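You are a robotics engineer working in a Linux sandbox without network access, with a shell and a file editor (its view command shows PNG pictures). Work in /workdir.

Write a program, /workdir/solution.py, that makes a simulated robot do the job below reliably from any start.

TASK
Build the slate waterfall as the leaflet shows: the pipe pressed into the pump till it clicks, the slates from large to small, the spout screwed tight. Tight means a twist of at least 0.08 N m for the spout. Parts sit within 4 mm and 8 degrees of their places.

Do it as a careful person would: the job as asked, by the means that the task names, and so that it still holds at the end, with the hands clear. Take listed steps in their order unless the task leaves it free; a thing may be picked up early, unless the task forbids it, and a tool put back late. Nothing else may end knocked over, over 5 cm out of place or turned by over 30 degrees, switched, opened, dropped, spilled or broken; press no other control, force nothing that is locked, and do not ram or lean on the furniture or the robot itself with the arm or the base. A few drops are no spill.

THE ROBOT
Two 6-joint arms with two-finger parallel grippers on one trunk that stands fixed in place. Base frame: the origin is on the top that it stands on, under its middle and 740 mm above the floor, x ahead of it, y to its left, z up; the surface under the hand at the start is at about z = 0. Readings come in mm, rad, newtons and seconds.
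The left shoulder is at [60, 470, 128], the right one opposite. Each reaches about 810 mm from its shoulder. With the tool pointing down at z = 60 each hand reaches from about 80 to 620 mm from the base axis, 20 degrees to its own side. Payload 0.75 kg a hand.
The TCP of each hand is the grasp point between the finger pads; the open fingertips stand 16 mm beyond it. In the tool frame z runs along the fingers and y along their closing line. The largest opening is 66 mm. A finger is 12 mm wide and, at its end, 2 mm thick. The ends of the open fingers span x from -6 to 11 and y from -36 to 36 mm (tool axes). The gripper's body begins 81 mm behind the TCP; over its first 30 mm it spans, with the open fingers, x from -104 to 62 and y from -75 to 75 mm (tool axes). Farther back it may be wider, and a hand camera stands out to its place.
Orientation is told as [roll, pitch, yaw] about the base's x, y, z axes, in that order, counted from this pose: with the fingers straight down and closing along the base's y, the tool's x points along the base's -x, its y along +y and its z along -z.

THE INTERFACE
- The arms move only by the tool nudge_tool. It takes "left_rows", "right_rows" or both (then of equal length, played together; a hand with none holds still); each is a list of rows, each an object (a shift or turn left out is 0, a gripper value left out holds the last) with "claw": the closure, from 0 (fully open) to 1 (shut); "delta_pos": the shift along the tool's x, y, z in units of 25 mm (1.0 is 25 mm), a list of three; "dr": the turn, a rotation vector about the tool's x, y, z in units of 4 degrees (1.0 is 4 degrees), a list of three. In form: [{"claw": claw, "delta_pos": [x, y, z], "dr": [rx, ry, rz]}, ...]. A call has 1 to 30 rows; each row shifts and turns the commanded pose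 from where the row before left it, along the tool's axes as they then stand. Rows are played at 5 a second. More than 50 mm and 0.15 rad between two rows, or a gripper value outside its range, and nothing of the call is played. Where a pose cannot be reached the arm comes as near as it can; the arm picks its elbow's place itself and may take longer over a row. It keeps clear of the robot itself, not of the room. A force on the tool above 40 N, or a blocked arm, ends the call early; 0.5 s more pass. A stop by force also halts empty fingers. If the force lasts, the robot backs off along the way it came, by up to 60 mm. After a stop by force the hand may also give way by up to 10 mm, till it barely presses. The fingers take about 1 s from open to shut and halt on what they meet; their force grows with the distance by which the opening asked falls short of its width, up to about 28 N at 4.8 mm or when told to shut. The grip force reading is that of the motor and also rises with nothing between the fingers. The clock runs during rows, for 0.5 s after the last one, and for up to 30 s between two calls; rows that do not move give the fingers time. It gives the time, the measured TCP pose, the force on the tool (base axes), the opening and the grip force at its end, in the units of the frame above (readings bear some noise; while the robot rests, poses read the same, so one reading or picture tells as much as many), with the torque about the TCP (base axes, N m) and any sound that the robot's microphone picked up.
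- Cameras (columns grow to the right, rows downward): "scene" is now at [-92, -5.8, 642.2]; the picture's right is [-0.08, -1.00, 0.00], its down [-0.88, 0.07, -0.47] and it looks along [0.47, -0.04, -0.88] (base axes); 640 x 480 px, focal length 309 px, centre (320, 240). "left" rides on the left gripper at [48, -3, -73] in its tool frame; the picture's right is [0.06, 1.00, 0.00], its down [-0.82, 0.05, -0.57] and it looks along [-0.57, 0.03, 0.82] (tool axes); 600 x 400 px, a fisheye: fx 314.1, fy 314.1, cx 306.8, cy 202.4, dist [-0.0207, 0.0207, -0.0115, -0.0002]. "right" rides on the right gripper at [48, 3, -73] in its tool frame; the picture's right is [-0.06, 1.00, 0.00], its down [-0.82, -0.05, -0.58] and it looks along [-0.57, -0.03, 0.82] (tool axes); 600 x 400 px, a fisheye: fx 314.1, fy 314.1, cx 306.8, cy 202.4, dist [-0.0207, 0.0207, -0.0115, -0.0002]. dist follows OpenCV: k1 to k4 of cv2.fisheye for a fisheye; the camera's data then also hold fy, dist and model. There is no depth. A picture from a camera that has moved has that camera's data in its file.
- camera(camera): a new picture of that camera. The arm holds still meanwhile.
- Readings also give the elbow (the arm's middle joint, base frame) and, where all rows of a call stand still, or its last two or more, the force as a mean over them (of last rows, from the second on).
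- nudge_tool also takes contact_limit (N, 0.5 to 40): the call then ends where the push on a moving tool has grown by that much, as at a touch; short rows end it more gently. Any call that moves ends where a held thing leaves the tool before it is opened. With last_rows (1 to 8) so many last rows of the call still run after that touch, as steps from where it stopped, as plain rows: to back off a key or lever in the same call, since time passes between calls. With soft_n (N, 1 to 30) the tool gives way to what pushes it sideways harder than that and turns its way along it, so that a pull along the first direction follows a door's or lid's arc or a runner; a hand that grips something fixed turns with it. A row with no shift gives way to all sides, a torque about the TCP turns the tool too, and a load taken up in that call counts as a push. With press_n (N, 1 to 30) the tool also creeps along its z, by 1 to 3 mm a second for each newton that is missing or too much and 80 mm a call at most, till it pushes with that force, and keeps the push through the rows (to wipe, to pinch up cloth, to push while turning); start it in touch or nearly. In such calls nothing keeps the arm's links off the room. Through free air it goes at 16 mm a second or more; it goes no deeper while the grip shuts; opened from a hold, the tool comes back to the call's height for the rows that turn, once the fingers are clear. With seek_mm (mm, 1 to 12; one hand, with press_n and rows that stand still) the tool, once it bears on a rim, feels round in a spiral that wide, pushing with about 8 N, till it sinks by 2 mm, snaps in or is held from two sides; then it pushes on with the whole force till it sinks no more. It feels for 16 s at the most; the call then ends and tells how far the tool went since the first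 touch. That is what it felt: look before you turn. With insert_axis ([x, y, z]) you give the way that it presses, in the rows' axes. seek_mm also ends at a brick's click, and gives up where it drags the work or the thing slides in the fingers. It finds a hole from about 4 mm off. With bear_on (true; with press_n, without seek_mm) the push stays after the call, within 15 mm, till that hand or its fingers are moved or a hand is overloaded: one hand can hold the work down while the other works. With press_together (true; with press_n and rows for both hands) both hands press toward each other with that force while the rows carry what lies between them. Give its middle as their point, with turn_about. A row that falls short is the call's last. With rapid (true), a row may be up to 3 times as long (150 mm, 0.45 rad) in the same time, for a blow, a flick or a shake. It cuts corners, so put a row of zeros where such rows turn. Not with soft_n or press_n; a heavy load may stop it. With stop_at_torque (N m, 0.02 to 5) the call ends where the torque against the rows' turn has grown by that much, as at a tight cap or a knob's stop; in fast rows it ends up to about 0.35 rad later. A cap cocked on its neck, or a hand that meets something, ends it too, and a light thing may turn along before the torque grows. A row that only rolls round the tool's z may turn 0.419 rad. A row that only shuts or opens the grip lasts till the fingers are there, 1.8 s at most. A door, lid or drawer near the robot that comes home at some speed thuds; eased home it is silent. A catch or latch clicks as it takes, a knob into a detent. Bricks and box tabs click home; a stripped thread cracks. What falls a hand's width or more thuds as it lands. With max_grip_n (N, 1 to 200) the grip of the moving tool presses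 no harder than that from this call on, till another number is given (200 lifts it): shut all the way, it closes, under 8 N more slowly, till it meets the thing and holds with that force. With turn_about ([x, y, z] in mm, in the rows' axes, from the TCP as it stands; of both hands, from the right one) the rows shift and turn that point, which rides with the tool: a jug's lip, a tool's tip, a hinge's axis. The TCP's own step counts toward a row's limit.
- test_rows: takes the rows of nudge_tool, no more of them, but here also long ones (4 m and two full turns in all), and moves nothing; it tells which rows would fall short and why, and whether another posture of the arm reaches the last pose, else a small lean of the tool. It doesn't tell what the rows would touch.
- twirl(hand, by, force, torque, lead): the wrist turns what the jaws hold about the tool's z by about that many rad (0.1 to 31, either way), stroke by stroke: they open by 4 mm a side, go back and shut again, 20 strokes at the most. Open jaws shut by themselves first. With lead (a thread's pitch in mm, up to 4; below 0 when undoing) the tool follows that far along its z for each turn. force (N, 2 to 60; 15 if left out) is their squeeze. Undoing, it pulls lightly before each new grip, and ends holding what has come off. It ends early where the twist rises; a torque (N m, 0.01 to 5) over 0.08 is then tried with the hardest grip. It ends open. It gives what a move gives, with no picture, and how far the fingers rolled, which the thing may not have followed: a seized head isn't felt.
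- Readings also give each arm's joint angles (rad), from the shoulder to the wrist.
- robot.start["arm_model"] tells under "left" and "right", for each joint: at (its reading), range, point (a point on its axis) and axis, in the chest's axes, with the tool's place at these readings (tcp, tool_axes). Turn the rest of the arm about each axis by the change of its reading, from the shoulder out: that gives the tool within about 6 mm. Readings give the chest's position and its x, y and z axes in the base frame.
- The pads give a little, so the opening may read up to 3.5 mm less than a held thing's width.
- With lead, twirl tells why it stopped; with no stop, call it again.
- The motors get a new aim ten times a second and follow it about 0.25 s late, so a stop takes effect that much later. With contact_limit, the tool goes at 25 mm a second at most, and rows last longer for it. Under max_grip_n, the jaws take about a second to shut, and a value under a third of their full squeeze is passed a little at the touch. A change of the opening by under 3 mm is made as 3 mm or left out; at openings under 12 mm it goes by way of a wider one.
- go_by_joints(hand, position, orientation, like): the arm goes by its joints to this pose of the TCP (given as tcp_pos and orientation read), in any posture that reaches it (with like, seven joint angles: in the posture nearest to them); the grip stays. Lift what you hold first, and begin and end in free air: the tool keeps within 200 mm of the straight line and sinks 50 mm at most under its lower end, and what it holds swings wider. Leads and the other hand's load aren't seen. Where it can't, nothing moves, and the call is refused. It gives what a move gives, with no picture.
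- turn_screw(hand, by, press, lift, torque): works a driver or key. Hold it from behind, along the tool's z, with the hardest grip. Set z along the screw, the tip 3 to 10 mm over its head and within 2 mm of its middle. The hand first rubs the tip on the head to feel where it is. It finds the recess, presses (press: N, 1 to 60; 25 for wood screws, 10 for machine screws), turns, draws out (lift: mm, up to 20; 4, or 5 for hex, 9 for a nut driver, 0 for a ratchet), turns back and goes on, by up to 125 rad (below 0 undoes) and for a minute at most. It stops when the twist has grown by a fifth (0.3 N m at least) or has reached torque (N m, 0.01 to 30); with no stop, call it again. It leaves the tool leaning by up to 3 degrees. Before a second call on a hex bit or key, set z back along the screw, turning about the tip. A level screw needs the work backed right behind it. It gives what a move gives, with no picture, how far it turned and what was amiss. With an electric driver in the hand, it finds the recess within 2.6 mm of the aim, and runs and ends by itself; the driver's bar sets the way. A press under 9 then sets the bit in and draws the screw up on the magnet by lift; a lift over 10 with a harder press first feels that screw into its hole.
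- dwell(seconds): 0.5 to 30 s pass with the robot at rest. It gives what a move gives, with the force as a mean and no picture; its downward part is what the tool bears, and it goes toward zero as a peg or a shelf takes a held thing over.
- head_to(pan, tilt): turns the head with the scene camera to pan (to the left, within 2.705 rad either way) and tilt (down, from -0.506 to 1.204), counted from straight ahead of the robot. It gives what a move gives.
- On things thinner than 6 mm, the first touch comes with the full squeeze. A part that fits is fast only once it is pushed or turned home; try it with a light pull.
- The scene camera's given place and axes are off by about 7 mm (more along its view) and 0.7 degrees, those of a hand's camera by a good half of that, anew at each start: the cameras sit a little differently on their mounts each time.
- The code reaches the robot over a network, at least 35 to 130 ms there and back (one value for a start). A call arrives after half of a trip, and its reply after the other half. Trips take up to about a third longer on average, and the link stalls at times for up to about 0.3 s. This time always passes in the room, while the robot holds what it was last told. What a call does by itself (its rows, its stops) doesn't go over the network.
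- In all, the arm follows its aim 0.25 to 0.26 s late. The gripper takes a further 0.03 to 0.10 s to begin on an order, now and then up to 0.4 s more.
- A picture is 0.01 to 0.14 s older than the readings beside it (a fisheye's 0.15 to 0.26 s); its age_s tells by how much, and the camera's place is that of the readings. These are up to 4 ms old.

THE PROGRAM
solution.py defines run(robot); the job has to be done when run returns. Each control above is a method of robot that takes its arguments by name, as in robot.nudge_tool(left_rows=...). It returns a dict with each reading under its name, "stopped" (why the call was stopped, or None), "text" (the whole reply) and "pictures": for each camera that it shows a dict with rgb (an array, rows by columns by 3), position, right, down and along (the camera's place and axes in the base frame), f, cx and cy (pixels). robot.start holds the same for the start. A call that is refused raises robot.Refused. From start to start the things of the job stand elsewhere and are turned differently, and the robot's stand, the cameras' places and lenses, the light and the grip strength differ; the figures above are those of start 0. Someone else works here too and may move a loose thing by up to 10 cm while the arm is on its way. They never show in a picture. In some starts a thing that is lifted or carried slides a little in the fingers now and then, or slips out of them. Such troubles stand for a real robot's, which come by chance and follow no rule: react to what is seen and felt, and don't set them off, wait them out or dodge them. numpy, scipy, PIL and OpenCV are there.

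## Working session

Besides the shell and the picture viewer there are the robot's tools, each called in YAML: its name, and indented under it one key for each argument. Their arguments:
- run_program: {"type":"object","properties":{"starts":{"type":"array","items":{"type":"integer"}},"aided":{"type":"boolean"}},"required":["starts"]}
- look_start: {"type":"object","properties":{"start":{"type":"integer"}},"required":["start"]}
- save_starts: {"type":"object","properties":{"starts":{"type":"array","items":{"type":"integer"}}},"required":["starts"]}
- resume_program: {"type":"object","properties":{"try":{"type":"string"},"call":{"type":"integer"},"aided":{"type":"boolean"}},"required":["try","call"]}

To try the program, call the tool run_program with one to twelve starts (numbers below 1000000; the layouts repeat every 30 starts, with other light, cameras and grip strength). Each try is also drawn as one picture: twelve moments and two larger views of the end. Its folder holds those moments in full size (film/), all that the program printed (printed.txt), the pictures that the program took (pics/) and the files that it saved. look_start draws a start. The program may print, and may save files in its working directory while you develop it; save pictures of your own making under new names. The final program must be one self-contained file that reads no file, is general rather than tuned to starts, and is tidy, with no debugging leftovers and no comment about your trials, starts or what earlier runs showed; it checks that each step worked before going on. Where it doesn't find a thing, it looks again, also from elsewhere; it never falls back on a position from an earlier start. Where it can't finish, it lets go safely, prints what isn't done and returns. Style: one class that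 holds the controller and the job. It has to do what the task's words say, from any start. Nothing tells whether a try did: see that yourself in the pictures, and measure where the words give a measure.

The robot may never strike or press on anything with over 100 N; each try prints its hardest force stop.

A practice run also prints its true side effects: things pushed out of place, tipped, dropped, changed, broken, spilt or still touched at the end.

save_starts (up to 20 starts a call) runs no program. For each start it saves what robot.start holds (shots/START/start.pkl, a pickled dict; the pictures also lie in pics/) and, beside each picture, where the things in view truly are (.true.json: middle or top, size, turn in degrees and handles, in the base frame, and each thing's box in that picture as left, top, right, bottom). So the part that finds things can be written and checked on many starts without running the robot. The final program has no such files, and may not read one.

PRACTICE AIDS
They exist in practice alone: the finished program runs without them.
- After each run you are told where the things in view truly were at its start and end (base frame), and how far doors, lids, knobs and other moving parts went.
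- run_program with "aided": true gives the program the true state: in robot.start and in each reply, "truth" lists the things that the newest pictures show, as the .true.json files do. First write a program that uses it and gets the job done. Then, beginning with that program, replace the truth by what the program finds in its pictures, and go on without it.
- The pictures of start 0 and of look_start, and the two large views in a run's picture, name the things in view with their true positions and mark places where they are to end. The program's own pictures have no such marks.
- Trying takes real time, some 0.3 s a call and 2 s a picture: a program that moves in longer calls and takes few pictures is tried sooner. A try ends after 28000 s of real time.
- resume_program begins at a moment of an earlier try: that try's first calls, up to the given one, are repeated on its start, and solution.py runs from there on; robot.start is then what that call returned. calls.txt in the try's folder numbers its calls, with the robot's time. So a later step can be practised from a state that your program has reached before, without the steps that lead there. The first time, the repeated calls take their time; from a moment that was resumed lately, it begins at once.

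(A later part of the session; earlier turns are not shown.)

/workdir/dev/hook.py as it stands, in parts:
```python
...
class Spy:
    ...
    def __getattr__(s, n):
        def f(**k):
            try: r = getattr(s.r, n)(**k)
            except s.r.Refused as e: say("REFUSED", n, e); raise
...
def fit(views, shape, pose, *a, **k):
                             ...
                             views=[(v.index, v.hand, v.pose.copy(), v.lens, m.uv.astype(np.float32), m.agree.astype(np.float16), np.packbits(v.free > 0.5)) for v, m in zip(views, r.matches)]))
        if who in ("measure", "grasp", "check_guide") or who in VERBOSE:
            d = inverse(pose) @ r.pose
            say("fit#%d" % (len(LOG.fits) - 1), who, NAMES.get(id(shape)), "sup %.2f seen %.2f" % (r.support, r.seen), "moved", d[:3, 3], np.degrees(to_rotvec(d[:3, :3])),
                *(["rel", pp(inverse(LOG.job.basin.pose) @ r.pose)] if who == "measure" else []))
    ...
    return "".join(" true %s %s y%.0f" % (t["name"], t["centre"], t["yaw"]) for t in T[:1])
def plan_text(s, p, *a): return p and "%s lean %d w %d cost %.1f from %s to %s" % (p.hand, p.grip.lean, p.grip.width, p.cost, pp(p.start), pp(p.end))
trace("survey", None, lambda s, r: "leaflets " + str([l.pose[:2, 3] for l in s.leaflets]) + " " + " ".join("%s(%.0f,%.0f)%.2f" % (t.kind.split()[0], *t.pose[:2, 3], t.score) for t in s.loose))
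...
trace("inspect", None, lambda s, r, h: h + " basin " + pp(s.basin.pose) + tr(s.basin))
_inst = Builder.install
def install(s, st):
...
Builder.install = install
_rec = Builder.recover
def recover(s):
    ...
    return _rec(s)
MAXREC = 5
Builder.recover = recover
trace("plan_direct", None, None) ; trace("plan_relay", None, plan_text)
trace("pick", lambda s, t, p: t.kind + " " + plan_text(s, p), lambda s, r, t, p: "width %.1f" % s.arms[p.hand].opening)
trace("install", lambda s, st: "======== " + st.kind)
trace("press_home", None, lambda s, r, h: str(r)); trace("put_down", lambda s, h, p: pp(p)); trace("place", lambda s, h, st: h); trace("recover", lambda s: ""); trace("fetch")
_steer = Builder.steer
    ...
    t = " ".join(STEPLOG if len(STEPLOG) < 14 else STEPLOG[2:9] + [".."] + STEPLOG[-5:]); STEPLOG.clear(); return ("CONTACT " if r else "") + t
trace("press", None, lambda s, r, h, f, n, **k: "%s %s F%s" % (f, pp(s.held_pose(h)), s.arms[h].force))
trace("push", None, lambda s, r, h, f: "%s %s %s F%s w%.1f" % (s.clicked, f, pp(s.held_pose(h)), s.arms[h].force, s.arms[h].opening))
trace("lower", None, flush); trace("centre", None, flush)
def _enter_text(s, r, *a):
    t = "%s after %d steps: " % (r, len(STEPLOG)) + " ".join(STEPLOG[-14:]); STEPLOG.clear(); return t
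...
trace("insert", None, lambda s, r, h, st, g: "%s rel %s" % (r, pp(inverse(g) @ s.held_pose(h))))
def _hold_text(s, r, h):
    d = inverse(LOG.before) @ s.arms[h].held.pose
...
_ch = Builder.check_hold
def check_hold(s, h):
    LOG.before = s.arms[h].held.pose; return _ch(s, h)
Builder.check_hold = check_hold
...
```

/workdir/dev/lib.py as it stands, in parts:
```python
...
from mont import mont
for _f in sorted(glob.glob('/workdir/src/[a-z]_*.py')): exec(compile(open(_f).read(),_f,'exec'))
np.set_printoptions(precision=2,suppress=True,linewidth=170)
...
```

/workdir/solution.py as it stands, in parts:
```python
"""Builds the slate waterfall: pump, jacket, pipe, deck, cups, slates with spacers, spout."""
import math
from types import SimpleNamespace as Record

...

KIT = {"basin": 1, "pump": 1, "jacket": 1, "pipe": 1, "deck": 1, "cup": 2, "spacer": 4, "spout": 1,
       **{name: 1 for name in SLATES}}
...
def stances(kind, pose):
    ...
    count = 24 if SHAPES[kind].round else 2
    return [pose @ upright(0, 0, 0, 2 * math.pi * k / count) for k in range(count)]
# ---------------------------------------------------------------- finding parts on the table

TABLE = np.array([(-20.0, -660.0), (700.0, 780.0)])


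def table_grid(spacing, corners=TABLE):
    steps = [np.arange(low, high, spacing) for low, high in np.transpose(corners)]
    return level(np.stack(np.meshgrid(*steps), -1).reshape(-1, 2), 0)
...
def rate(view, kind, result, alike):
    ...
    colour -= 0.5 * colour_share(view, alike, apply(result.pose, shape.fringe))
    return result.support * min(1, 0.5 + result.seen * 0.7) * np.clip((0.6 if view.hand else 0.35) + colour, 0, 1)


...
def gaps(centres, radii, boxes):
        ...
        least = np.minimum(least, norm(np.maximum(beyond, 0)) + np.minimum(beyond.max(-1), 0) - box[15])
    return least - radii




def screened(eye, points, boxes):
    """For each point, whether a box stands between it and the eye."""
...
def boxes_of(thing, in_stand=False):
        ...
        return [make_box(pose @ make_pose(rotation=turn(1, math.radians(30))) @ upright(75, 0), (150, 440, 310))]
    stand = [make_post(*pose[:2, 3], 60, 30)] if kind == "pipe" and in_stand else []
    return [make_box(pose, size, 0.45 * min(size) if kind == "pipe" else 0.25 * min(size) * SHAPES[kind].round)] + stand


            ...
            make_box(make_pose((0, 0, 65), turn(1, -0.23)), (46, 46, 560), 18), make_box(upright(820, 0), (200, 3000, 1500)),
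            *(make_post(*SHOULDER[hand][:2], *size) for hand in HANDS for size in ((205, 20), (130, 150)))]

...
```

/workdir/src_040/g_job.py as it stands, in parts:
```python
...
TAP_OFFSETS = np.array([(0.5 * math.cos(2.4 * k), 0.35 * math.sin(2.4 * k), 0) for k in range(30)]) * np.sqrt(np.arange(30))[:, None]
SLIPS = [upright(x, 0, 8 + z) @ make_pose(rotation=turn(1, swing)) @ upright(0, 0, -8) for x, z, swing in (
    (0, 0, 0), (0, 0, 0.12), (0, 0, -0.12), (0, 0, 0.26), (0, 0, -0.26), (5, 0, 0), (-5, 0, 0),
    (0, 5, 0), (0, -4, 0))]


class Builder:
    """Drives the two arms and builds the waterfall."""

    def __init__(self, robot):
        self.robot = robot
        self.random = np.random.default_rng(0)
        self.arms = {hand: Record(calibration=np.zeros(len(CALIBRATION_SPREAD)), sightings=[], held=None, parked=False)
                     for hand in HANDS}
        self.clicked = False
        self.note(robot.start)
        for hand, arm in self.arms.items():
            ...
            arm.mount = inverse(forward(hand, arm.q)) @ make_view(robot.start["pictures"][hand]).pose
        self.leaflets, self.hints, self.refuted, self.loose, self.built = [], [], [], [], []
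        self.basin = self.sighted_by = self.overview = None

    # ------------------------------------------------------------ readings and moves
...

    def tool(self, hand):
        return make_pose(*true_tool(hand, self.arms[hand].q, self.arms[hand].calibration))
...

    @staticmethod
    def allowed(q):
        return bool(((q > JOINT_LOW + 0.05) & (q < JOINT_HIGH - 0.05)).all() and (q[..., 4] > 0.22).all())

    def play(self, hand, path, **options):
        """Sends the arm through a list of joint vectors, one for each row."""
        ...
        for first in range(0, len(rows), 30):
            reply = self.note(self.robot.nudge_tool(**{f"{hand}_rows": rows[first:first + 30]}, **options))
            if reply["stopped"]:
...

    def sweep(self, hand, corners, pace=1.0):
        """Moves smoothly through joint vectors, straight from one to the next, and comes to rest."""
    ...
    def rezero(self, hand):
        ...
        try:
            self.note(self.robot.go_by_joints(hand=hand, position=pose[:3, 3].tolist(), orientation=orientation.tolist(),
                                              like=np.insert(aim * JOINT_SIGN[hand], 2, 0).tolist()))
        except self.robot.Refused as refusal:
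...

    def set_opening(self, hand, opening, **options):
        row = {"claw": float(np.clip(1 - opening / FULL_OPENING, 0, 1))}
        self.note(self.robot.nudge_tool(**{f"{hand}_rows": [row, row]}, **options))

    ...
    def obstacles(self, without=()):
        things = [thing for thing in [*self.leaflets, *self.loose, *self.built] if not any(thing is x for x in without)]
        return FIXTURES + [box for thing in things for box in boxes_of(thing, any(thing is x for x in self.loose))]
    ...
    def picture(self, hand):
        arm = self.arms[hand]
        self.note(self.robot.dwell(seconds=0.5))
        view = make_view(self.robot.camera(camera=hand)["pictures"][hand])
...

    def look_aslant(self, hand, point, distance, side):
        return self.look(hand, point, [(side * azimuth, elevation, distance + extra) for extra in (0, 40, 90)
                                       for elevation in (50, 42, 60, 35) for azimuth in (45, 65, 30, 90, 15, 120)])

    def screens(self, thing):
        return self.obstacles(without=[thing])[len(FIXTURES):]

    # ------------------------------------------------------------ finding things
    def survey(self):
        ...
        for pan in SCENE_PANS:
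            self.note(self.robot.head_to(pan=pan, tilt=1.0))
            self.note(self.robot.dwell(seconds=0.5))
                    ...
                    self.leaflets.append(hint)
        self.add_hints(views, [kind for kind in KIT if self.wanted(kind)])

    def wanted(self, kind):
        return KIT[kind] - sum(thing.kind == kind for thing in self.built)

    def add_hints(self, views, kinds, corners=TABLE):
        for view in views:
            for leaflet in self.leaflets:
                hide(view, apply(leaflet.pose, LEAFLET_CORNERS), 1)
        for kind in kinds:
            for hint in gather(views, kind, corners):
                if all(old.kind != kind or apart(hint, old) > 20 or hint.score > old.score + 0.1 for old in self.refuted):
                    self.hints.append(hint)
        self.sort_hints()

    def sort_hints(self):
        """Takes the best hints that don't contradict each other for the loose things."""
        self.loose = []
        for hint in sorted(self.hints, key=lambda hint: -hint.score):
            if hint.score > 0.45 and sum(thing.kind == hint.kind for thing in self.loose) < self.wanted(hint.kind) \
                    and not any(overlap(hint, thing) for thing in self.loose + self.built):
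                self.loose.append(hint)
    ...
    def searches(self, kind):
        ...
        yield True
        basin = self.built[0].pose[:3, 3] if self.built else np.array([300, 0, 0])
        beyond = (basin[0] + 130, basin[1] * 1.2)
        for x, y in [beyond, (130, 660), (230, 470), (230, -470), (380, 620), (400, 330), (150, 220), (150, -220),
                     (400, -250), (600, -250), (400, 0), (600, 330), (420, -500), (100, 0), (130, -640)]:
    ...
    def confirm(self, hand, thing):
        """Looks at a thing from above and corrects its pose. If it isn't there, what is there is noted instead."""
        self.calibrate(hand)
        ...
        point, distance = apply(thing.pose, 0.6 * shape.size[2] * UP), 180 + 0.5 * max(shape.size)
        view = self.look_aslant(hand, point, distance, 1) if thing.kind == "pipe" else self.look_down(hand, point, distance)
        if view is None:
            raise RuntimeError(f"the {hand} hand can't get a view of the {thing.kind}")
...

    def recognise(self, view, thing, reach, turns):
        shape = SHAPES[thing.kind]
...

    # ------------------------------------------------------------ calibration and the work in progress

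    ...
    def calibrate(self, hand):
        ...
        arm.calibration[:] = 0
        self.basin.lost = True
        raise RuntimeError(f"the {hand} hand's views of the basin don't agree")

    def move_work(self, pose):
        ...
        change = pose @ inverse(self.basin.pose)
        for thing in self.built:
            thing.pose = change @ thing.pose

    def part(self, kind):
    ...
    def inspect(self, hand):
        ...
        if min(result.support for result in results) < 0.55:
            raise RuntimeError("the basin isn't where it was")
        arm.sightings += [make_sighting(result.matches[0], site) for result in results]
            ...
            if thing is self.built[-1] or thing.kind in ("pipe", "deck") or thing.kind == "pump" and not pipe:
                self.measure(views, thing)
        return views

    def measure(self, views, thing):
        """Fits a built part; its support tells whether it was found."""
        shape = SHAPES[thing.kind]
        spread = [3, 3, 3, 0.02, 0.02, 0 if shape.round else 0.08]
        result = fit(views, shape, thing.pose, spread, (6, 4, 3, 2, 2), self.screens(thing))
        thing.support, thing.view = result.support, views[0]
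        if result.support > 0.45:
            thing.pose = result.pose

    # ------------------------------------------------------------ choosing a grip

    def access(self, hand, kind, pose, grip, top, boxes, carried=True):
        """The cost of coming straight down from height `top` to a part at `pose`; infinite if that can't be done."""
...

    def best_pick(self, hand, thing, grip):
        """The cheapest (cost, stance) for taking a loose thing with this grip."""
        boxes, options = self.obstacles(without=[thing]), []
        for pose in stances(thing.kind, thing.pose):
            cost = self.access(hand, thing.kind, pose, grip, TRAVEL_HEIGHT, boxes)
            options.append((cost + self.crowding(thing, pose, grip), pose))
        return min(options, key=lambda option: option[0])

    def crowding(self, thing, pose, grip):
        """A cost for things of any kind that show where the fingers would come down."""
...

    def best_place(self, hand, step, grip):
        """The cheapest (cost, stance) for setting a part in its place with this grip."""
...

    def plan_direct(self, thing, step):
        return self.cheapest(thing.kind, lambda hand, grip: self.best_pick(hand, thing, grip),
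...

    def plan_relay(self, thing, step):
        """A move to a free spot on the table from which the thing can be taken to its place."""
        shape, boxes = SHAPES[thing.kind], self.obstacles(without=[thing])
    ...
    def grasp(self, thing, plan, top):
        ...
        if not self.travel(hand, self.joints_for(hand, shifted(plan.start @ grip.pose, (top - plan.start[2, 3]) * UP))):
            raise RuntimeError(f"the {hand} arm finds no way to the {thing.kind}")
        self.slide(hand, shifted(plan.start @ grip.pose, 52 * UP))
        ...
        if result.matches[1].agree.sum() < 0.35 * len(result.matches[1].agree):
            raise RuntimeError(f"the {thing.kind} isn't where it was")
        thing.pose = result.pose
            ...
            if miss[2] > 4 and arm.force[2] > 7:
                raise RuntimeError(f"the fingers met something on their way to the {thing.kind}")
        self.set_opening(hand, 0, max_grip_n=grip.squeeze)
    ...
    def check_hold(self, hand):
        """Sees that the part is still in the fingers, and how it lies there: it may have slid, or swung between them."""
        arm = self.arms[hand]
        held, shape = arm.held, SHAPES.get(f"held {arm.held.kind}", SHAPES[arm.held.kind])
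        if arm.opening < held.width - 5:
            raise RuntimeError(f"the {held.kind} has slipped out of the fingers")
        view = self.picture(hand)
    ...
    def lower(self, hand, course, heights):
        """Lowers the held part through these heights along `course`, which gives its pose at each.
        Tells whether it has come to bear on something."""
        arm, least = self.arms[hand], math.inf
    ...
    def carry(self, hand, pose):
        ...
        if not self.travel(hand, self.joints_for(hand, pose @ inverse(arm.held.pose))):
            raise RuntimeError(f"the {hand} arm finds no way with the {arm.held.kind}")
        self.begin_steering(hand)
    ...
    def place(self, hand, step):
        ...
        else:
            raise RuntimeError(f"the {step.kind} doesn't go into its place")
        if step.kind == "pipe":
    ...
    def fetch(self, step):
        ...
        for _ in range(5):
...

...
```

```bash
cd /workdir/dev; cat > sc2.py <<'EOF'
from lib import *
import re
O=pickle.load(open('/workdir/runs/041_start0/sc.pkl','rb'))
D=[]
for q,p,t in O:
    ok='every row' in t; body='body' in t and re.findall(r'row (\d)',t)[:1]==['2']
    if (ok or body) and norm(p[:2,3]-SHOULDER['right'][:2])<300: D.append((q,ok,float((re.findall(r'by ([\d.]+) mm',t) or [0])[0])))
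Q=np.array([d[0] for d in D]); ok=np.array([d[1] for d in D]); c,rad=arm_balls('right',Q,hand_balls(45))
print(len(D),ok.sum())
res=[]
r=norm(c[...,:2]-SHOULDER['right'][:2])
for R in range(70,150,5):
  for H in range(60,240,10):
    for rnd in (10,30,50,70):
      if rnd>R or rnd>H: continue
      b=np.stack([r-(R-rnd),c[...,2]-(H-rnd)],-1); g=(norm(np.maximum(b,0))+np.minimum(b.max(-1),0)-rnd-rad).min(1)
      res.append((3*((g>2)&~ok).sum()+((g<=2)&ok).sum(),((g>2)&~ok).sum(),R,H,rnd))
print(sorted(res)[:8])
for dia,top in ((200,150),(210,150),(220,150),(230,130),(240,120),(250,110),(230,150)):
    g=gaps(c,rad,[make_post(60,-470,dia,top)]).min(1); print(dia,top,((g>2)&~ok).sum(),((g<=2)&ok).sum(),np.sort(g[~ok])[-5:].round())
EOF
python3 sc2.py
```

```text
266 191
[(np.int64(21), np.int64(1), 125, 90, 30), (np.int64(22), np.int64(1), 125, 120, 70), (np.int64(22), np.int64(1), 130, 110, 70), (np.int64(24), np.int64(2), 115, 130, 50), (np.int64(25), np.int64(1), 125, 110, 50), (np.int64(25), np.int64(1), 130, 100, 50), (np.int64(25), np.int64(2), 135, 100, 70), (np.int64(26), np.int64(3), 115, 100, 10)]
200 150 6 27 [ 3.  4.  5. 14. 15.]
210 150 2 38 [-2. -2.  0.  9. 10.]
220 150 2 59 [-7. -6. -5.  4.  5.]
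230 130 0 61 [-9. -8. -8. -1. -1.]
240 120 0 74 [-11.  -9.  -7.  -6.  -6.]
250 110 0 81 [-11. -10. -10.  -9.  -8.]
230 150 0 70 [-12. -11. -10.  -1.   0.]
```

```bash
cd /workdir; cat > /tmp/edit1.py <<'EOF'
def sub(path, old, new, count=1):
    s=open(path).read()
    assert s.count(old)>=1, (path, old)
    open(path,'w').write(s.replace(old,new,count))
def between(path, a, b, new):
    s=open(path).read(); i=s.index(a); j=s.index(b,i) if b else len(s)
    open(path,'w').write(s[:i]+new+s[j:])
A,B,C,D,E,F,G=['/workdir/src/'+n+'.py' for n in 'a_math b_edges c_parts d_find e_adjust f_space g_job'.split()]
H='/workdir/dev/hook.py'
EOF
cp /tmp/edit1.py dev/ed.py; cat > /tmp/e2.py <<'EOF'
exec(open('/workdir/dev/ed.py').read())
sub(F,'for size in ((205, 20), (130, 150))','for size in ((205, 20), (210, 150))')
sub(F,'''    return least - radii




def''','''    return least - radii


def''')
sub(F,'''    stand = [make_post(*pose[:2, 3], 60, 30)] if kind == "pipe" and in_stand else []
    return [make_box(pose, size, 0.45 * min(size) if kind == "pipe" else 0.25 * min(size) * SHAPES[kind].round)] + stand
''','''    stand = [make_post(*pose[:2, 3], 60, 30)] if kind == "stand" or kind == "pipe" and in_stand else []
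    rounding = min(size) * (0.45 if kind == "pipe" else 0.25) * SHAPES[kind].round
    return stand if kind == "stand" else [make_box(pose, size, rounding), *stand]
''')
sub(G,'''        self.leaflets, self.hints, self.refuted, self.loose, self.built = [], [], [], [], []
        self.basin = self.sighted_by = self.overview = None
''','''        self.leaflets, self.stands, self.hints, self.refuted, self.loose, self.built = [], [], [], [], [], []
        self.basin = self.sighted_by = self.overview = self.plan = None
        self.setbacks, self.remarks = [], []
''')
sub(G,'''        self.clicked = False
        self.note(robot.start)''','''        self.clicked = self.tight = False
        self.basin_lost = True
        self.note(robot.start)''')
sub(G,'''    def tool(self, hand):''','''    def call(self, control, **arguments):
        """Uses one of the robot's controls and notes the readings that it gives."""
        try:
            return self.note(getattr(self.robot, control)(**arguments))
        except self.robot.Refused as refusal:
            raise RuntimeError(f"the robot refused {control}: {refusal}") from None

    def tool(self, hand):''')
between(G,'    def play(self','    def sweep(','''    def play(self, hand, path):
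        """Sends the arm through a list of joint vectors, one for each row; too long a step gets more rows."""
        arm = self.arms[hand]
        poses = [forward(hand, arm.aim)]
        for before, after in zip([arm.aim, *path], path):
            step = inverse(poses[-1]) @ forward(hand, after)
            count = int(max(norm(step[:3, 3]) / 42, norm(to_rotvec(step[:3, :3])) / 0.125)) + 1
            poses += [forward(hand, q) for q in np.linspace(before, after, count + 1)[1:]]
        rows = [{"delta_pos": (step[:3, 3] / 25).tolist(), "dr": (to_rotvec(step[:3, :3]) / math.radians(4)).tolist()}
                for step in (inverse(before) @ after for before, after in zip(poses, poses[1:]))]
        arm.parked = False
        for first in range(0, len(rows), 30):
            reply = self.call("nudge_tool", **{f"{hand}_rows": rows[first:first + 30]})
            if reply["stopped"]:
                arm.aim = arm.q
                raise RuntimeError(f"the {hand} arm was stopped: {reply['stopped']}")
        arm.aim = path[-1]

''')
between(G,'''        try:
            self.note(self.robot.go_by_joints''','    def set_opening','''        self.call("go_by_joints", hand=hand, position=pose[:3, 3].tolist(), orientation=orientation.tolist(),
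                  like=np.insert(aim * JOINT_SIGN[hand], 2, 0).tolist())

''')
sub(G,'self.note(self.robot.nudge_tool(**{f"{hand}_rows": [row, row]}, **options))','self.call("nudge_tool", **{f"{hand}_rows": [row, row]}, **options)')
sub(G,'[*self.leaflets, *self.loose, *self.built] if not any(thing is x for x in without)]','(*self.leaflets, *self.stands, *self.loose, *self.built)\n                  if not any(thing is x for x in without)]')
s=open(G).read()
s=s.replace('self.note(self.robot.dwell(seconds=0.5))','self.call("dwell", seconds=0.5)').replace('self.note(self.robot.head_to(pan=pan, tilt=1.0))','self.call("head_to", pan=pan, tilt=1.0)')
open(G,'w').write(s)
between(G,'    def look_aslant','    def screens','''    def look_aslant(self, hand, point, distance, side):
        """A picture from one side, a little different each time."""
        aside, higher = self.random.uniform(-1, 1, 2) * (7, 3)
        return self.look(hand, point, [(side * azimuth + aside, elevation + higher, distance + extra) for extra in (0, 40, 90)
                                       for elevation in (50, 42, 60, 35) for azimuth in (45, 65, 30, 90, 15, 120)])

''')
sub(G,'''        self.add_hints(views, [kind for kind in KIT if self.wanted(kind)])

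    def wanted''','''        self.add_hints(views, [kind for kind in KIT if self.wanted(kind)])
        if self.basin_lost:
            self.locate_basin(max(gather(views, "basin"), key=lambda hint: hint.score, default=None))

    def locate_basin(self, hint):
        """Takes the best hint for the basin, at first or after it has been moved."""
        if hint and hint.score > 0.45:
            if self.basin is None:
                self.basin = Record(kind="basin", pose=hint.pose, step=None)
                self.built.append(self.basin)
            self.move_work(nearest_stance("basin", hint.pose, self.basin.pose))
            self.sort_hints()
        elif self.basin is None:
            raise RuntimeError("the basin wasn't found")
        self.basin_lost = False

    def lose_basin(self, trouble):
        self.basin_lost, self.sighted_by = True, None
        raise RuntimeError(trouble)

    def wanted''')
sub(C,'KIT = {"basin": 1, "pump": 1,','KIT = {"pump": 1,')
sub(C,'''    return [pose @ upright(0, 0, 0, 2 * math.pi * k / count) for k in range(count)]
''','''    return [pose @ upright(0, 0, 0, 2 * math.pi * k / count) for k in range(count)]


def nearest_stance(kind, pose, like):
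    return min(stances(kind, pose), key=lambda stance: abs(wrap(yaw_of(stance) - yaw_of(like))))


''')
sub(G,'''                if all(old.kind != kind or apart(hint, old) > 20 or hint.score > old.score + 0.1 for old in self.refuted):
''','''                if sum(old.kind == kind and apart(hint, old) < 20 for old in self.refuted) < 2:
''')
sub(G,'''        basin = self.built[0].pose[:3, 3] if self.built else np.array([300, 0, 0])
        beyond = (basin[0] + 130, basin[1] * 1.2)
''','''        beyond = self.basin.pose[:2, 3] * (1, 1.2) + (130, 0)
''')
sub(G,'''        view = self.look_aslant(hand, point, distance, 1) if thing.kind == "pipe" else self.look_down(hand, point, distance)
''','''        view = self.look_aslant(hand, point, distance, self.random.choice((1, -1))) if thing.kind in ("pipe", "cup") else None
        view = view or self.look_down(hand, point, distance)
''')
sub(G,'"""Looks at a thing from above and corrects its pose.','"""Looks at a thing from close by and corrects its pose.')
between(G,'    def recognise(','    # ------------------------------------------------------------ calibration and','''    def recognise(self, view, thing, reach, swivel):
        """Corrects a thing's pose if the view shows it within `reach` mm and `swivel` degrees of that pose."""
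        shape = SHAPES[thing.kind]
        alike = likeness(beside_table(view), shape)
        turns = (0,) if shape.round else np.radians(np.arange(-swivel, swivel + 1, 4))
        pose = search(view, shape, thing.pose, reach, turns, alike=alike)
        result = fit([view], shape, pose, slide_spread(shape), screens=self.screens(thing))
        score = rate(view, thing.kind, result, alike)
        if score > 0.5:
            thing.pose, thing.score = result.pose, 1 + score
        return score > 0.5

''')
sub(D,'''    return result.support * min(1, 0.5 + result.seen * 0.7) *''','''    edges = result.support * min(1, 0.5 + result.seen * 0.7) * (1.2 if shape.leafy and view.hand else 1)
    return edges *''')
sub(G,'''        self.basin.lost = True
        raise RuntimeError(f"the {hand} hand's views of the basin don't agree")''','''        self.lose_basin(f"the {hand} hand's views of the basin don't agree")''')
sub(G,'''        for thing in self.built:
            thing.pose = change @ thing.pose
''','''        for thing in self.built:
            thing.pose = pose if thing is self.basin else change @ thing.pose
''')
sub(G,'''            raise RuntimeError("the basin isn't where it was")''','''            self.lose_basin("the basin isn't where it was")''')
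sub(G,'''                self.measure(views, thing)
        return views
''','''                self.measure(views, thing)
''')
between(G,'    def measure(','    # ------------------------------------------------------------ choosing','''    def measure(self, views, thing):
        """Fits a built part, starting from its place; its support tells whether it was found there."""
        shape = SHAPES.get(f"built {thing.kind}", SHAPES[thing.kind])
        goal = nearest_stance(thing.kind, self.goal(thing.step), thing.pose)
        spread = [0.7, 0.7, 0.7, 0.03, 0.03, 0] if thing.kind == "pipe" else [2, 2, 2, 0.02, 0.02, 0 if shape.round else 0.08]
        starts = [goal, shifted(goal, (thing.step.rest - goal[2, 3]) * UP)] if thing.kind == "spout" else [goal]
        result = max((fit(views, shape, start, spread, (6, 4, 3, 2, 2), self.screens(thing)) for start in starts),
                     key=lambda result: result.support)
        thing.seen, thing.view = result.support > 0.45, views[0]
        thing.pose = result.pose if thing.seen else starts[-1]

''')
sub(G,'starting from its place; its support tells whether it was found there.','starting from its place, and notes whether it is seen there.')
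between(G,'    def best_pick(','    def crowding(','''    def best_pick(self, hand, thing, grip):
        """The cheapest (cost, stance) for taking a loose thing with this grip."""
        boxes = self.obstacles(without=[thing])
        return min(((self.access(hand, thing.kind, pose, grip, TRAVEL_HEIGHT, boxes) + self.crowding(thing, pose, grip), pose)
                    for pose in stances(thing.kind, thing.pose)), key=lambda option: option[0])

''')
between(G,'    def best_place(','    @staticmethod\n    def hover','''    def best_place(self, hand, step, grip, pose=None, top=None):
        """The cheapest (cost, stance) for setting a part in its place with this grip, or for gripping it at `pose`."""
        beside = ("basin", "cup") if step.kind in ("pipe", "spout") else ("basin", "cup", "pipe")
        boxes = self.obstacles(without=[thing for thing in self.built if thing.kind not in beside or thing.step is step])
        carried, top = pose is None, top or self.hover_height(step)
        pose = shifted(self.goal(step), (step.rest - step.place[2, 3]) * UP) if carried else pose
        return min(((self.access(hand, step.kind, stance, grip, top, boxes, carried), stance)
                    for stance in stances(step.kind, pose)), key=lambda option: option[0])

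''')
between(G,'    @staticmethod\n    def grips','    def plan_direct','''    def cheapest(self, hold, pick, place=lambda hand, grip: (0, None)):
        """The best hand and grip, given what the pick and the placing cost with each; None if none will do.
        Hands and leans that have had trouble in this step count as dearer."""
        best = None
        for hand, heading, lean in itertools.product(HANDS, HOLDS[hold].widths, HOLDS[hold].leans):
            grip = make_grip(hold, heading, lean)
            bias = abs(lean - HOLDS[hold].leans[0]) / 40 + 0.3 * (hand != self.sighted_by)
            bias += sum(0.4 + 0.6 * (plan.grip.lean == lean) for plan in self.setbacks if plan and plan.hand == hand)
            pick_cost, start = pick(hand, grip)
            if pick_cost + bias < (best.cost if best else math.inf):
                place_cost, end = place(hand, grip)
                if pick_cost + place_cost + bias < (best.cost if best else math.inf):
                    best = Record(cost=pick_cost + place_cost + bias, hand=hand, grip=grip, start=start, end=end)
        return best

''')
sub(A,'import math\n','import itertools\nimport math\n')
between(G,'    def plan_relay(',None,open('/tmp/tail.py').read())
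EOF
cat > /tmp/tail.py <<'EOF'
    def free_spots(self, thing):
        """Places on the table that are clear of everything and near to both arms, the best first."""
        shape, boxes = SHAPES[thing.kind], self.obstacles(without=[thing])
        radius = math.hypot(*shape.size[:2]) / 2
        spots = table_grid(25, [(75, -325), (450, 326)])
        room = gaps(spots + 12 * UP, radius, boxes + [make_box(self.basin.pose, SHAPES["basin"].size)])
        reach = np.max([norm(spots[:, :2] - SHOULDER[hand][:2]) for hand in HANDS], axis=0)
        strewn = sample(blur(clutter(self.overview), 0.25 * radius + 3), pixels(self.overview, spots))
        merit = np.where(room > 20, np.minimum(room, 70) - 0.3 * reach - 150 * strewn, -math.inf)
        for _ in range(8):
            if merit.max() > -math.inf:
                spot = spots[merit.argmax()]
                merit[norm(spots - spot) < 70] = -math.inf
                yield [Record(kind=thing.kind, pose=upright(*spot, yaw))
                       for yaw in ((0,) if shape.round else np.radians([0, 45, 90, 135]))]

    def plan_relay(self, thing, step):
        """A move to a free spot on the table from which the thing can be taken to its place."""
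        best = None
        for spot in self.free_spots(thing) if thing.kind != "pipe" else ():
            for there in spot:
                first = self.cheapest(thing.kind, lambda hand, grip: self.best_pick(hand, thing, grip),
                                      lambda hand, grip: self.best_pick(hand, there, grip))
                second = first and self.plan_direct(there, step)
                if second and (best is None or first.cost + second.cost < best.cost):
                    best, best.cost = first, first.cost + second.cost
            if best and best.cost < 6:
                break
        return best

    # ------------------------------------------------------------ taking hold

    def approach(self, thing, plan, top):
        """Brings the open fingers down round a thing, from where it would hang at height `top`. Returns its stance."""
        hand, grip, shape = plan.hand, plan.grip, SHAPES[thing.kind]
        self.plan, stance = plan, inverse(thing.pose) @ plan.start
        if not self.travel(hand, self.joints_for(hand, shifted(plan.start @ grip.pose, (top - plan.start[2, 3]) * UP))):
            raise RuntimeError(f"the {hand} arm finds no way to the {thing.kind}")
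        self.slide(hand, shifted(plan.start @ grip.pose, 52 * UP))
        self.begin_steering(hand)
        wobble = 0.02 * (thing.kind == "pipe")
        spread = [3, 3, 1.5, wobble, wobble, 0 if shape.round else 0.05]
        result = fit([thing.view, self.picture(hand)], shape, thing.pose, spread, (6, 4, 3, 2, 2), self.screens(thing))
        if result.matches[1].agree.sum() < 0.35 * len(result.matches[1].agree):
            raise RuntimeError(f"the {thing.kind} isn't where it was")
        thing.pose = result.pose
        self.set_opening(hand, grip.opening)
        for rise in (40, 30, 22, 15, 9, 4, 0):
            miss = self.steer(hand, shifted(thing.pose @ stance @ grip.pose, rise * UP), PAD)
            if miss[2] > 4 and self.arms[hand].force[2] > 7:
                raise RuntimeError(f"the fingers met something on their way to the {thing.kind}")
        return thing.pose @ stance

    def shut(self, hand, grip, kind):
        self.set_opening(hand, 0, max_grip_n=grip.squeeze)
        self.call("dwell", seconds=0.7)
        if not grip.width - 7 < self.arms[hand].opening < grip.width + 4:
            raise RuntimeError(f"the fingers didn't get the {kind}")

    def pick(self, thing, plan, top=TRAVEL_HEIGHT):
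        """Takes a thing and lifts it to height `top`."""
        hand, arm = plan.hand, self.arms[plan.hand]
        stance = self.approach(thing, plan, max(top, thing.pose[2, 3] + 52))
        self.shut(hand, plan.grip, thing.kind)
        arm.held = Record(kind=thing.kind, pose=inverse(self.tool(hand)) @ stance, width=arm.opening, grip=plan.grip,
                          support=None)
        arm.held.pose[1, 3] = 0
        if thing.kind == "pipe" and not self.stands:
            self.stands = [Record(kind="stand", pose=upright(*stance[:2, 3], 0, yaw_of(stance)))]
        self.built = [other for other in self.built if other is not thing]
        self.forget(thing)
        self.rise(hand, top - thing.pose[2, 3])
        self.check_hold(hand)

    def plan_regrip(self, thing, hold, top, **placing):
        """A plan for gripping a part that is built in, with a hand that has inspected it."""
        def pick(hand, grip):
            return self.best_place(hand, thing.step, grip, thing.pose, top)

        plan = self.cheapest(hold, pick, **placing)
        if plan is None:
            raise RuntimeError(f"no hand can reach the {thing.kind} in its place")
        if plan.hand != self.sighted_by:
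            self.inspect(plan.hand)
            plan.start = nearest_stance(thing.kind, thing.pose, plan.start)
        return plan

    def check_hold(self, hand, slips=SLIPS):
        """Sees that the part is still in the fingers, and how it lies there: it may have slid, or swung between them."""
        arm = self.arms[hand]
        held, shape = arm.held, SHAPES.get(f"held {arm.held.kind}", SHAPES[arm.held.kind])
        view = self.picture(hand)
        if arm.opening < held.width - 5:
            raise RuntimeError(f"the {held.kind} has slipped out of the fingers")
        tool, screens = self.tool(hand), self.screens(None)

        def fitted(pose, looseness=1.0, reaches=(10, 7, 5, 3, 2, 2)):
            spread = np.array([0.2 if held.kind == "pipe" else 2, 2, 2, 0.05, 0.05, 0 if shape.round else 0.05]) * looseness
            return fit([view], shape, tool @ pose, spread, reaches, screens)

        best = fitted(held.pose) if held.support is None else fitted(held.pose, 0.03, (2, 2))
        usual = held.support or 0.75
        for slip in slips if best.support < usual - 0.15 else ():
            result = fitted(slip @ held.pose)
            if result.support > max(best.support + 0.08, usual - 0.15) and result.seen > 0.6 * best.seen:
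                best = result
        if best.support > usual - 0.2:
            held.pose, held.support = inverse(tool) @ best.pose, min(best.support, 0.9)
        return view

    def held_pose(self, hand):
        return self.tool(hand) @ self.arms[hand].held.pose

    def rise(self, hand, height):
        self.slide(hand, shifted(self.tool(hand), height * UP))

    def let_go(self, hand, top):
        """Opens the fingers a little and draws the hand straight up, till it is as if the part hung at `top`."""
        arm, height = self.arms[hand], self.held_pose(hand)[2, 3]
        self.set_opening(hand, arm.held.width + 16)
        arm.held = None
        self.rise(hand, top - height)

    # ------------------------------------------------------------ setting down

    def carry(self, hand, pose):
        arm = self.arms[hand]
        if not self.travel(hand, self.joints_for(hand, pose @ inverse(arm.held.pose))):
            raise RuntimeError(f"the {hand} arm finds no way with the {arm.held.kind}")
        self.begin_steering(hand)
        return self.check_hold(hand)

    def check_guide(self, hand, view, guide):
        """Sees that the basin is still there, and corrects the pose of what the held part is to go on or into,
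        if enough of them shows past that part."""
        held = boxes_of(Record(kind=self.arms[hand].held.kind, pose=self.held_pose(hand)))
        for thing in self.basin, guide:
            shape = SHAPES[thing.kind]
            spread = [1, 1, 0.5, 0, 0, 0 if shape.round else 0.01]
            result = fit([view], shape, thing.pose, spread, (6, 4, 3, 2, 2), self.screens(thing) + held)
            if len(result.matches[0].agree) > 60 and result.support < 0.15 and thing is self.basin:
                self.lose_basin("the basin has been moved")
            if len(result.matches[0].agree) > 25 and result.support > 0.55 and thing is guide:
                guide.pose = result.pose

    def steer_held(self, hand, pose, free=True):
        held = self.arms[hand].held
        return self.steer(hand, pose @ inverse(held.pose), held.pose[:3, 3], free)

    def lower(self, hand, course, heights):
        """Lowers the held part through these heights along `course`, which gives its pose at each.
        Tells whether it has come to bear on something."""
        arm, least = self.arms[hand], math.inf
        for height in heights:
            least = min(least + 0.5, arm.force[2])
            behind = self.steer_held(hand, course(height))[2]
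            if behind > (2.2 if arm.force[2] > least + 5 else 3.6):
                return True
        return False

    def enter(self, hand, course, step):
        """Taps the held part lightly on its guide's opening, a little aside each time, till it sinks in."""
        ledge = step.entry
        for offset in TAP_OFFSETS @ turn(2, yaw_of(self.tool(hand))).T:
            for rise in (5, 2):
                self.steer_held(hand, shifted(course(ledge + rise), offset))
            for depth, needed in ((2, 0.8), (4.5, 2.2), (7, 3.5)):
                self.steer_held(hand, shifted(course(ledge - depth), offset), free=False)
                height = self.held_pose(hand)[2, 3]
                if height < max(ledge - 3.5, step.rest + 1.5):
                    return True
                if height > ledge - needed:
                    break
            ledge = np.clip(height, step.entry - 2.5, step.entry + 2.5)
        return False

    def insert(self, hand, step, goal):
        """Takes the held part from just over its guide down till it bears on its seat. Tells whether it got there."""
        def course(height):
            pose = shifted(goal, (height - goal[2, 3]) * UP)
            return self.on_pipe(pose) if step.guide == "pipe" else pose

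        def seated():
            pose = self.held_pose(hand)
            return step.place[2, 3] - 3 < pose[2, 3] < step.rest + 2.5 and tilt_of(pose) < 0.06

        if self.lower(hand, course, step.entry + np.array([24, 18, 13, 9, 6])) or not self.enter(hand, course, step):
            return False
        heights = np.r_[np.arange(step.entry - 12, step.rest + 3, -5), step.rest + np.array([1, -2, -5, -8])]
        borne = self.lower(hand, course, heights[heights < self.held_pose(hand)[2, 3]])
        if not seated():
            self.check_hold(hand, SINKS)
        if step.kind == "deck" and not seated():
            self.wriggle(hand)
            self.check_hold(hand, SINKS)
        return borne and seated()

    def wriggle(self, hand):
        """Presses the held part lightly down while it feels round for its seat."""
        arm = self.arms[hand]
        self.call("nudge_tool", **{f"{hand}_rows": [{}] * 3}, press_n=5, seek_mm=3,
                  insert_axis=(self.tool(hand)[:3, :3].T @ -UP).tolist())
        arm.aim = arm.q + lead(hand, arm.q)
        self.rezero(hand)

    def place(self, hand, step):
        """Sets the held part in its place and lets go of it."""
        arm, top = self.arms[hand], self.hover_height(step)
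        goal = self.best_place(hand, step, arm.held.grip)[1]
        view = self.carry(hand, shifted(goal, (top - goal[2, 3]) * UP))
        for attempt in range(3):
            if self.held_pose(hand)[2, 3] > step.entry + 45 or attempt:
                self.slide(hand, shifted(goal, (step.entry + 30 - goal[2, 3]) * UP) @ inverse(arm.held.pose))
                view = self.check_hold(hand)
            self.check_guide(hand, view, self.part(step.guide))
            goal = nearest_stance(step.kind, self.goal(step), goal)
            if self.insert(hand, step, goal):
                self.built.append(Record(kind=step.kind, pose=goal, step=step))
                self.sort_hints()
                self.let_go(hand, top)
                return
            self.rise(hand, step.entry + 30 - self.held_pose(hand)[2, 3])
            self.begin_steering(hand)
        raise RuntimeError(f"the {step.kind} doesn't go into its place")

    def put_down(self, hand, pose):
        """Sets the held part on the table, or the pipe into its stand, where it becomes a loose thing."""
        def course(height):
            return shifted(pose, height * UP)

        held = self.arms[hand].held
        self.carry(hand, course(TRAVEL_HEIGHT))
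        self.slide(hand, course(60 if held.kind == "pipe" else 30) @ inverse(held.pose))
        if held.kind != "pipe":
            self.lower(hand, course, [20, 12, 6, 2, -1, -4, -7])
        elif not self.insert(hand, INTO_STAND, pose):
            raise RuntimeError("the pipe doesn't go back into its stand")
        there = self.held_pose(hand)
        if there[2, 3] > 12:
            raise RuntimeError(f"something is in the way of the {held.kind}")
        self.hints.append(Record(kind=held.kind, pose=upright(*there[:2, 3], 5 * (held.kind == "pipe"), yaw_of(there)), score=2.0))
        self.sort_hints()
        self.let_go(hand, TRAVEL_HEIGHT)

    def set_aside(self, hand):
        """Frees a hand of what it holds."""
        held = self.arms[hand].held
        if held.kind == "pipe":
            return self.put_down(hand, self.stands[0].pose)
        options = [self.best_pick(hand, there, held.grip) for spot in self.free_spots(held) for there in spot]
        cost, pose = min(options, key=lambda option: option[0] + self.random.uniform(), default=(math.inf, None))
        if cost == math.inf:
            raise RuntimeError(f"there is no room to put the {held.kind} down")
        self.put_down(hand, pose)

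    # ------------------------------------------------------------ the pipe's click and the spout's thread

    def press_home(self, pipe):
        """Takes the pipe by its stud, so that the fingertips bear on its shoulder, and pushes, harder each time,
        till it clicks."""
        top = pipe.pose[2, 3] + 60
        plan = self.plan_regrip(pipe, "stud", top)
        hand, arm = plan.hand, self.arms[plan.hand]
        self.approach(pipe, plan, top)
        self.shut(hand, plan.grip, "pipe")
        rest = arm.q
        for force in PUSHES:
            if not self.clicked:
                give = force * thrust(hand, rest, PAD)
                firm, slack = rest + lead(hand, rest, way_of(give)) + give, rest + lead(hand, rest)
                self.play(hand, [*np.linspace(arm.aim, firm, 6)[1:], firm, firm, firm, *np.linspace(firm, slack, 4)[1:]])
        self.set_opening(hand, plan.grip.opening)
        self.rise(hand, 60)

    def tighten(self, spout):
        """Twirls the spout, with the fingers as upright as the arm's reach allows, till the twist is reached."""
        top = spout.pose[2, 3] + 52
        plan = self.plan_regrip(spout, "spout", top)
        hand, arm = plan.hand, self.arms[plan.hand]
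        grip = self.approach(spout, plan, top) @ plan.grip.pose
        outward = math.atan2(*(spout.pose[:3, 3] - SHOULDER[hand])[1::-1])
        poses = [shifted(spout.pose, 0 * UP) @ upright(0, 0, 9) for _ in TWIRL_LEANS]
        poses = [make_pose(pose[:3, 3], tool_axes(outward, lean)) @ upright(0, 0, -7) for pose, lean in zip(poses, TWIRL_LEANS)]
        pose = next((pose for pose in poses if self.joints_for(hand, shifted(pose, 5 * UP)) is not None), None)
        if pose is None:
            raise RuntimeError("the spout is beyond the reach of upright fingers")
        self.slide(hand, shifted(pose, 4 * UP), 0.4)
        for rise in (2, 0, 0):
            self.steer(hand, shifted(pose, rise * UP), (0, 0, 7))
        for _ in range(4):
            reply = self.call("twirl", hand=hand, by=31, force=15, torque=TWIST, lead=PITCH)
            if reply["stopped"]:
                self.tight = True
                break
        arm.aim = arm.q + lead(hand, arm.q)
        self.rezero(hand)
        self.slide(hand, shifted(grip, 4 * UP), 0.4)
        self.rise(hand, 50)

    # ------------------------------------------------------------ the steps

    def fetch(self, step):
        """Takes the step's part in a hand that can place it, by way of a spot on the table if need be."""
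        for _ in range(5):
            thing = self.find(step.kind)
            plan = self.plan_direct(thing, step)
            direct = plan is not None and plan.cost < 7
            if not direct:
                relay = self.plan_relay(thing, step)
                direct = plan is not None and (relay is None or plan.cost < relay.cost + 2)
                plan = plan if direct else relay
            if plan is None:
                raise RuntimeError(f"no hand can take the {step.kind} to its place")
            if direct and self.sighted_by != plan.hand:
                self.inspect(plan.hand)
            if thing.view.hand != plan.hand and not self.confirm(plan.hand, thing):
                continue
            plan.start = self.best_pick(plan.hand, thing, plan.grip)[1]
            self.pick(thing, plan)
            if direct:
                return plan.hand
            self.put_down(plan.hand, plan.end)
        raise RuntimeError(f"the {step.kind} can't be brought to a hand")

    def review(self):
        """Inspects the part that was built in last, twice if need be. Tells what is amiss with it, or None."""
        thing = self.built[-1]
        for _ in range(2):
            self.inspect(self.sighted_by or self.nearer_hand(self.basin.pose[:3, 3]))
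            miss = inverse(nearest_stance(thing.kind, self.goal(thing.step), thing.pose)) @ thing.pose
            proud = thing.step.rest - thing.step.place[2, 3] if thing.kind == "spout" and not self.tight else 0
            turned = abs(yaw_of(miss)) > 0.085 and not SHAPES[thing.kind].round
            if thing.seen and norm(miss[:2, 3]) < 3.5 and miss[2, 3] < proud + 3 and not turned:
                return None
        return "sits off its place" if thing.seen else "isn't seen in its place"

    def complete(self, step):
        """Does what is left to do of a step."""
        if self.built[-1].step is not step:
            self.place(self.fetch(step), step)
        thing, fault = self.built[-1], self.review()
        if fault and thing.seen and step.kind not in ("pipe", "spout"):
            top = self.hover_height(step)
            plan = self.plan_regrip(thing, step.kind, max(top, thing.pose[2, 3] + 52),
                                    place=lambda hand, grip: self.best_place(hand, step, grip))
            self.pick(thing, plan, top)
            self.place(plan.hand, step)
            fault = self.review()
        if step.kind == "pipe":
            self.press_home(thing)
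            if not self.clicked:
                raise RuntimeError("the pipe hasn't clicked")
            fault = self.review()
        if step.kind == "spout":
            self.tighten(thing)
            if not self.tight:
                raise RuntimeError("the spout isn't tight")
            fault = self.review()
        if fault:
            self.remarks.append(f"the {step.kind} {fault}")

    def recover(self):
        """Brings the hands up into free air and frees them. A part that has left the fingers is looked for below them."""
        self.refuted = []
        for hand, arm in self.arms.items():
            if arm.held and arm.opening < arm.held.width - 5:
                self.hints.append(Record(kind=arm.held.kind, pose=upright(*self.held_pose(hand)[:2, 3]), score=3.0))
                self.sort_hints()
                arm.held = None
            if not arm.parked:
                if arm.held is None:
                    self.set_opening(hand, arm.opening + 12)
                for _ in range(8):
                    if self.clearance(hand, arm.q, self.screens(None), self.balls(hand), CLUTTER_HEIGHT)[0] < 12:
                        self.rise(hand, 30)
                self.rezero(hand)
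        if self.basin_lost:
            self.survey()
        for hand, arm in self.arms.items():
            if arm.held:
                self.set_aside(hand)
                self.sighted_by = None

    def persist(self, action, *arguments):
        """Does something, and after trouble tries again, a few times."""
        self.setbacks = []
        for attempt in range(ATTEMPTS):
            try:
                if attempt:
                    self.recover()
                return action(*arguments)
            except RuntimeError:
                self.setbacks.append(self.plan)
                if attempt == ATTEMPTS - 1:
                    raise

    def begin(self):
        if self.basin_lost:
            self.survey()
        self.inspect(self.nearer_hand(self.basin.pose[:3, 3]))

    def withdraw(self):
        for hand in HANDS:
            self.park(hand)

    def build(self):
        """Does the leaflet's steps in their order, takes the hands clear and tells what isn't done."""
        left = list(STEPS)
        try:
            self.persist(self.begin)
            while left:
                self.persist(self.complete, left[0])
                left.pop(0)
        except RuntimeError as trouble:
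            self.remarks.append(f"{trouble}; not done: {', '.join(step.kind for step in left)}")
        try:
            self.basin_lost = False
            if left:
                self.persist(self.recover)
            self.persist(self.withdraw)
        except RuntimeError as trouble:
            self.remarks.append(f"the hands aren't clear: {trouble}")
        print("\n".join(self.remarks) or "The waterfall is built.")


def run(robot):
    Builder(robot).build()
EOF
python3 /tmp/e2.py; python3 - <<'EOF'
exec(open('/workdir/dev/ed.py').read())
between(G,'SLIPS = [','class Builder','''SLIPS = [upright(x, 0, 8 + z) @ make_pose(rotation=turn(1, swing)) @ upright(0, 0, -8) for x, z, swing in (
    (0, 0, 0), (0, 5, 0), (0, -4, 0), (0, 0, 0.12), (0, 0, -0.12), (0, 0, 0.26), (0, 0, -0.26), (5, 0, 0), (-5, 0, 0))]
SINKS = SLIPS[:3]
PAD = np.array([2.5, 0, 11])
PUSHES = (15, 20, 25, 30)
TWIRL_LEANS = np.radians([0, 1, 2, 3, 4, 6, 8, 10, 13])
TWIST = 0.12
PITCH = 1.5
ATTEMPTS = 7


''')
sub(G,'''        poses = [shifted(spout.pose, 0 * UP) @ upright(0, 0, 9) for _ in TWIRL_LEANS]
        poses = [make_pose(pose[:3, 3], tool_axes(outward, lean)) @ upright(0, 0, -7) for pose, lean in zip(poses, TWIRL_LEANS)]
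''','''        poses = [make_pose(apply(spout.pose, 7 * UP), tool_axes(outward, lean)) @ upright(0, 0, -12) for lean in TWIRL_LEANS]
''')
sub(G,'(0, 0, 7))\n        for _ in range(4):','(0, 0, 12))\n        for _ in range(4):')
# hook
between(H,'_inst = Builder.install','_rec = Builder.recover','''def checkpoint(s, name):
    d = {k: v for k, v in s.__dict__.items() if k not in ("robot", "overview")}
    class P(pickle.Pickler):
        def persistent_id(_, o):
            if isinstance(o, Record) and hasattr(o, "tones"): return "view"
            if isinstance(o, Record) and hasattr(o, "entry"): return "step%d" % [id(x) for x in STEPS].index(id(o))
    with open("ck_%s_%d.pkl" % (name, LOG.calls), "wb") as f: P(f).dump(d)
def restore(robot, blob):
    import io, base64, zlib
    class U(pickle.Unpickler):
        def persistent_load(_, p): return None if p == "view" else STEPS[int(p[4:])]
    s = Builder.__new__(Builder); s.__dict__.update(U(io.BytesIO(zlib.decompress(base64.b64decode(blob)))).load()); s.robot = robot; s.overview = None; LOG.job = s
    return s
_comp = Builder.complete
def complete(s, st):
    if LOG.t > TMAX: raise SystemError("too long")
    if not s.setbacks: checkpoint(s, "%02d" % [id(x) for x in STEPS].index(id(st)))
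    say("install ======== " + st.kind); return _comp(s, st)
Builder.complete = complete
TMAX = 4500
_tight = Builder.tighten
def tighten(s, t):
    checkpoint(s, "tight"); return _tight(s, t)
Builder.tighten = tighten
''')
sub(H,'pics=0,','pics=0, calls=0,')
sub(H,'''            try: r = getattr''','''            LOG.calls += 1
            try: r = getattr''')
sub(H,'MAXREC = 5','MAXREC = 8')
sub(H,'''trace("pick", lambda s, t, p: t.kind + " " + plan_text(s, p), lambda s, r, t, p: "width %.1f" % s.arms[p.hand].opening)
trace("install", lambda s, st: "======== " + st.kind)
''','''trace("pick", lambda s, t, p, *a: t.kind + " " + plan_text(s, p), lambda s, r, t, p, *a: "width %.1f" % s.arms[p.hand].opening)
trace("complete"); trace("begin"); trace("plan_regrip", None, plan_text); trace("review", None, lambda s, r: r and "FAULT " + r); trace("tighten", None, lambda s, r, t: s.tight)
''')
sub(H,'pp(p.start), pp(p.end))','pp(p.start), p.end is not None and pp(p.end))')
sub(H,'def plan_text(s, p, *a)','def plan_text(s, p, *a, **k)')
sub(H,'trace("press_home", None, lambda s, r, h: str(r))','trace("press_home", None, lambda s, r, h: s.clicked)')
between(H,'trace("press", None','def _enter_text','trace("lower", None, flush); trace("wriggle", None, lambda s, r, h: pp(s.held_pose(h)))\n')
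sub(H,'def _hold_text(s, r, h):','def _hold_text(s, r, h, *a):')
sub(H,'''def check_hold(s, h):
    LOG.before = s.arms[h].held.pose; return _ch(s, h)''','''def check_hold(s, h, *a):
    LOG.before = s.arms[h].held.pose; return _ch(s, h, *a)''')
sub(H,'''        if who in ("measure", "grasp", "check_guide")''','''        if who == "<genexpr>": who = "measure"
        if who in ("measure", "approach", "check_guide")''')
sub(H,'"sup %.2f seen %.2f" % (r.support, r.seen)','"sup %.2f seen %.2f n%d" % (r.support, r.seen, len(r.matches[-1].agree))')
EOF
cat build.sh; ./build.sh; python3 -m pyflakes solution.py 2>/dev/null | head; python3 -c "import ast;ast.parse(open('solution.py').read())"; grep -n "self.note(self.robot" src/g_job.py
```

```text
#!/bin/bash
cd /workdir; cat src/[a-z]_*.py > solution.py; [ "$1" = final ] || cat dev/hook.py >> solution.py; python3 -c "import solution"
```

```bash
cd /workdir; python3 - <<'EOF'
exec(open('/workdir/dev/ed.py').read())
sub(G,'''        if thing.kind == "pipe" and not self.stands:
            self.stands = [''','''        if thing.kind == "pipe":
            self.clicked = False
            self.stands = [''')
sub(G,'''        elif not self.insert(hand, INTO_STAND, pose):
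            raise''','''        elif self.insert(hand, INTO_STAND, pose):
            self.stands = []
        else:
            raise''')
sub(G,'''        if step.kind == "pipe":
            self.press_home(thing)''','''        if step.kind == "pipe" and not self.clicked:
            self.press_home(thing)''')
sub(G,'''        if step.kind == "spout":
            self.tighten(thing)''','''        if step.kind == "spout" and not self.tight:
            self.tighten(thing)''')
sub(G,'''        return borne and seated()''','''        return borne and seated() or step.kind == "pipe" and self.clicked''')
EOF
./build.sh; nproc
```

```text
2
```

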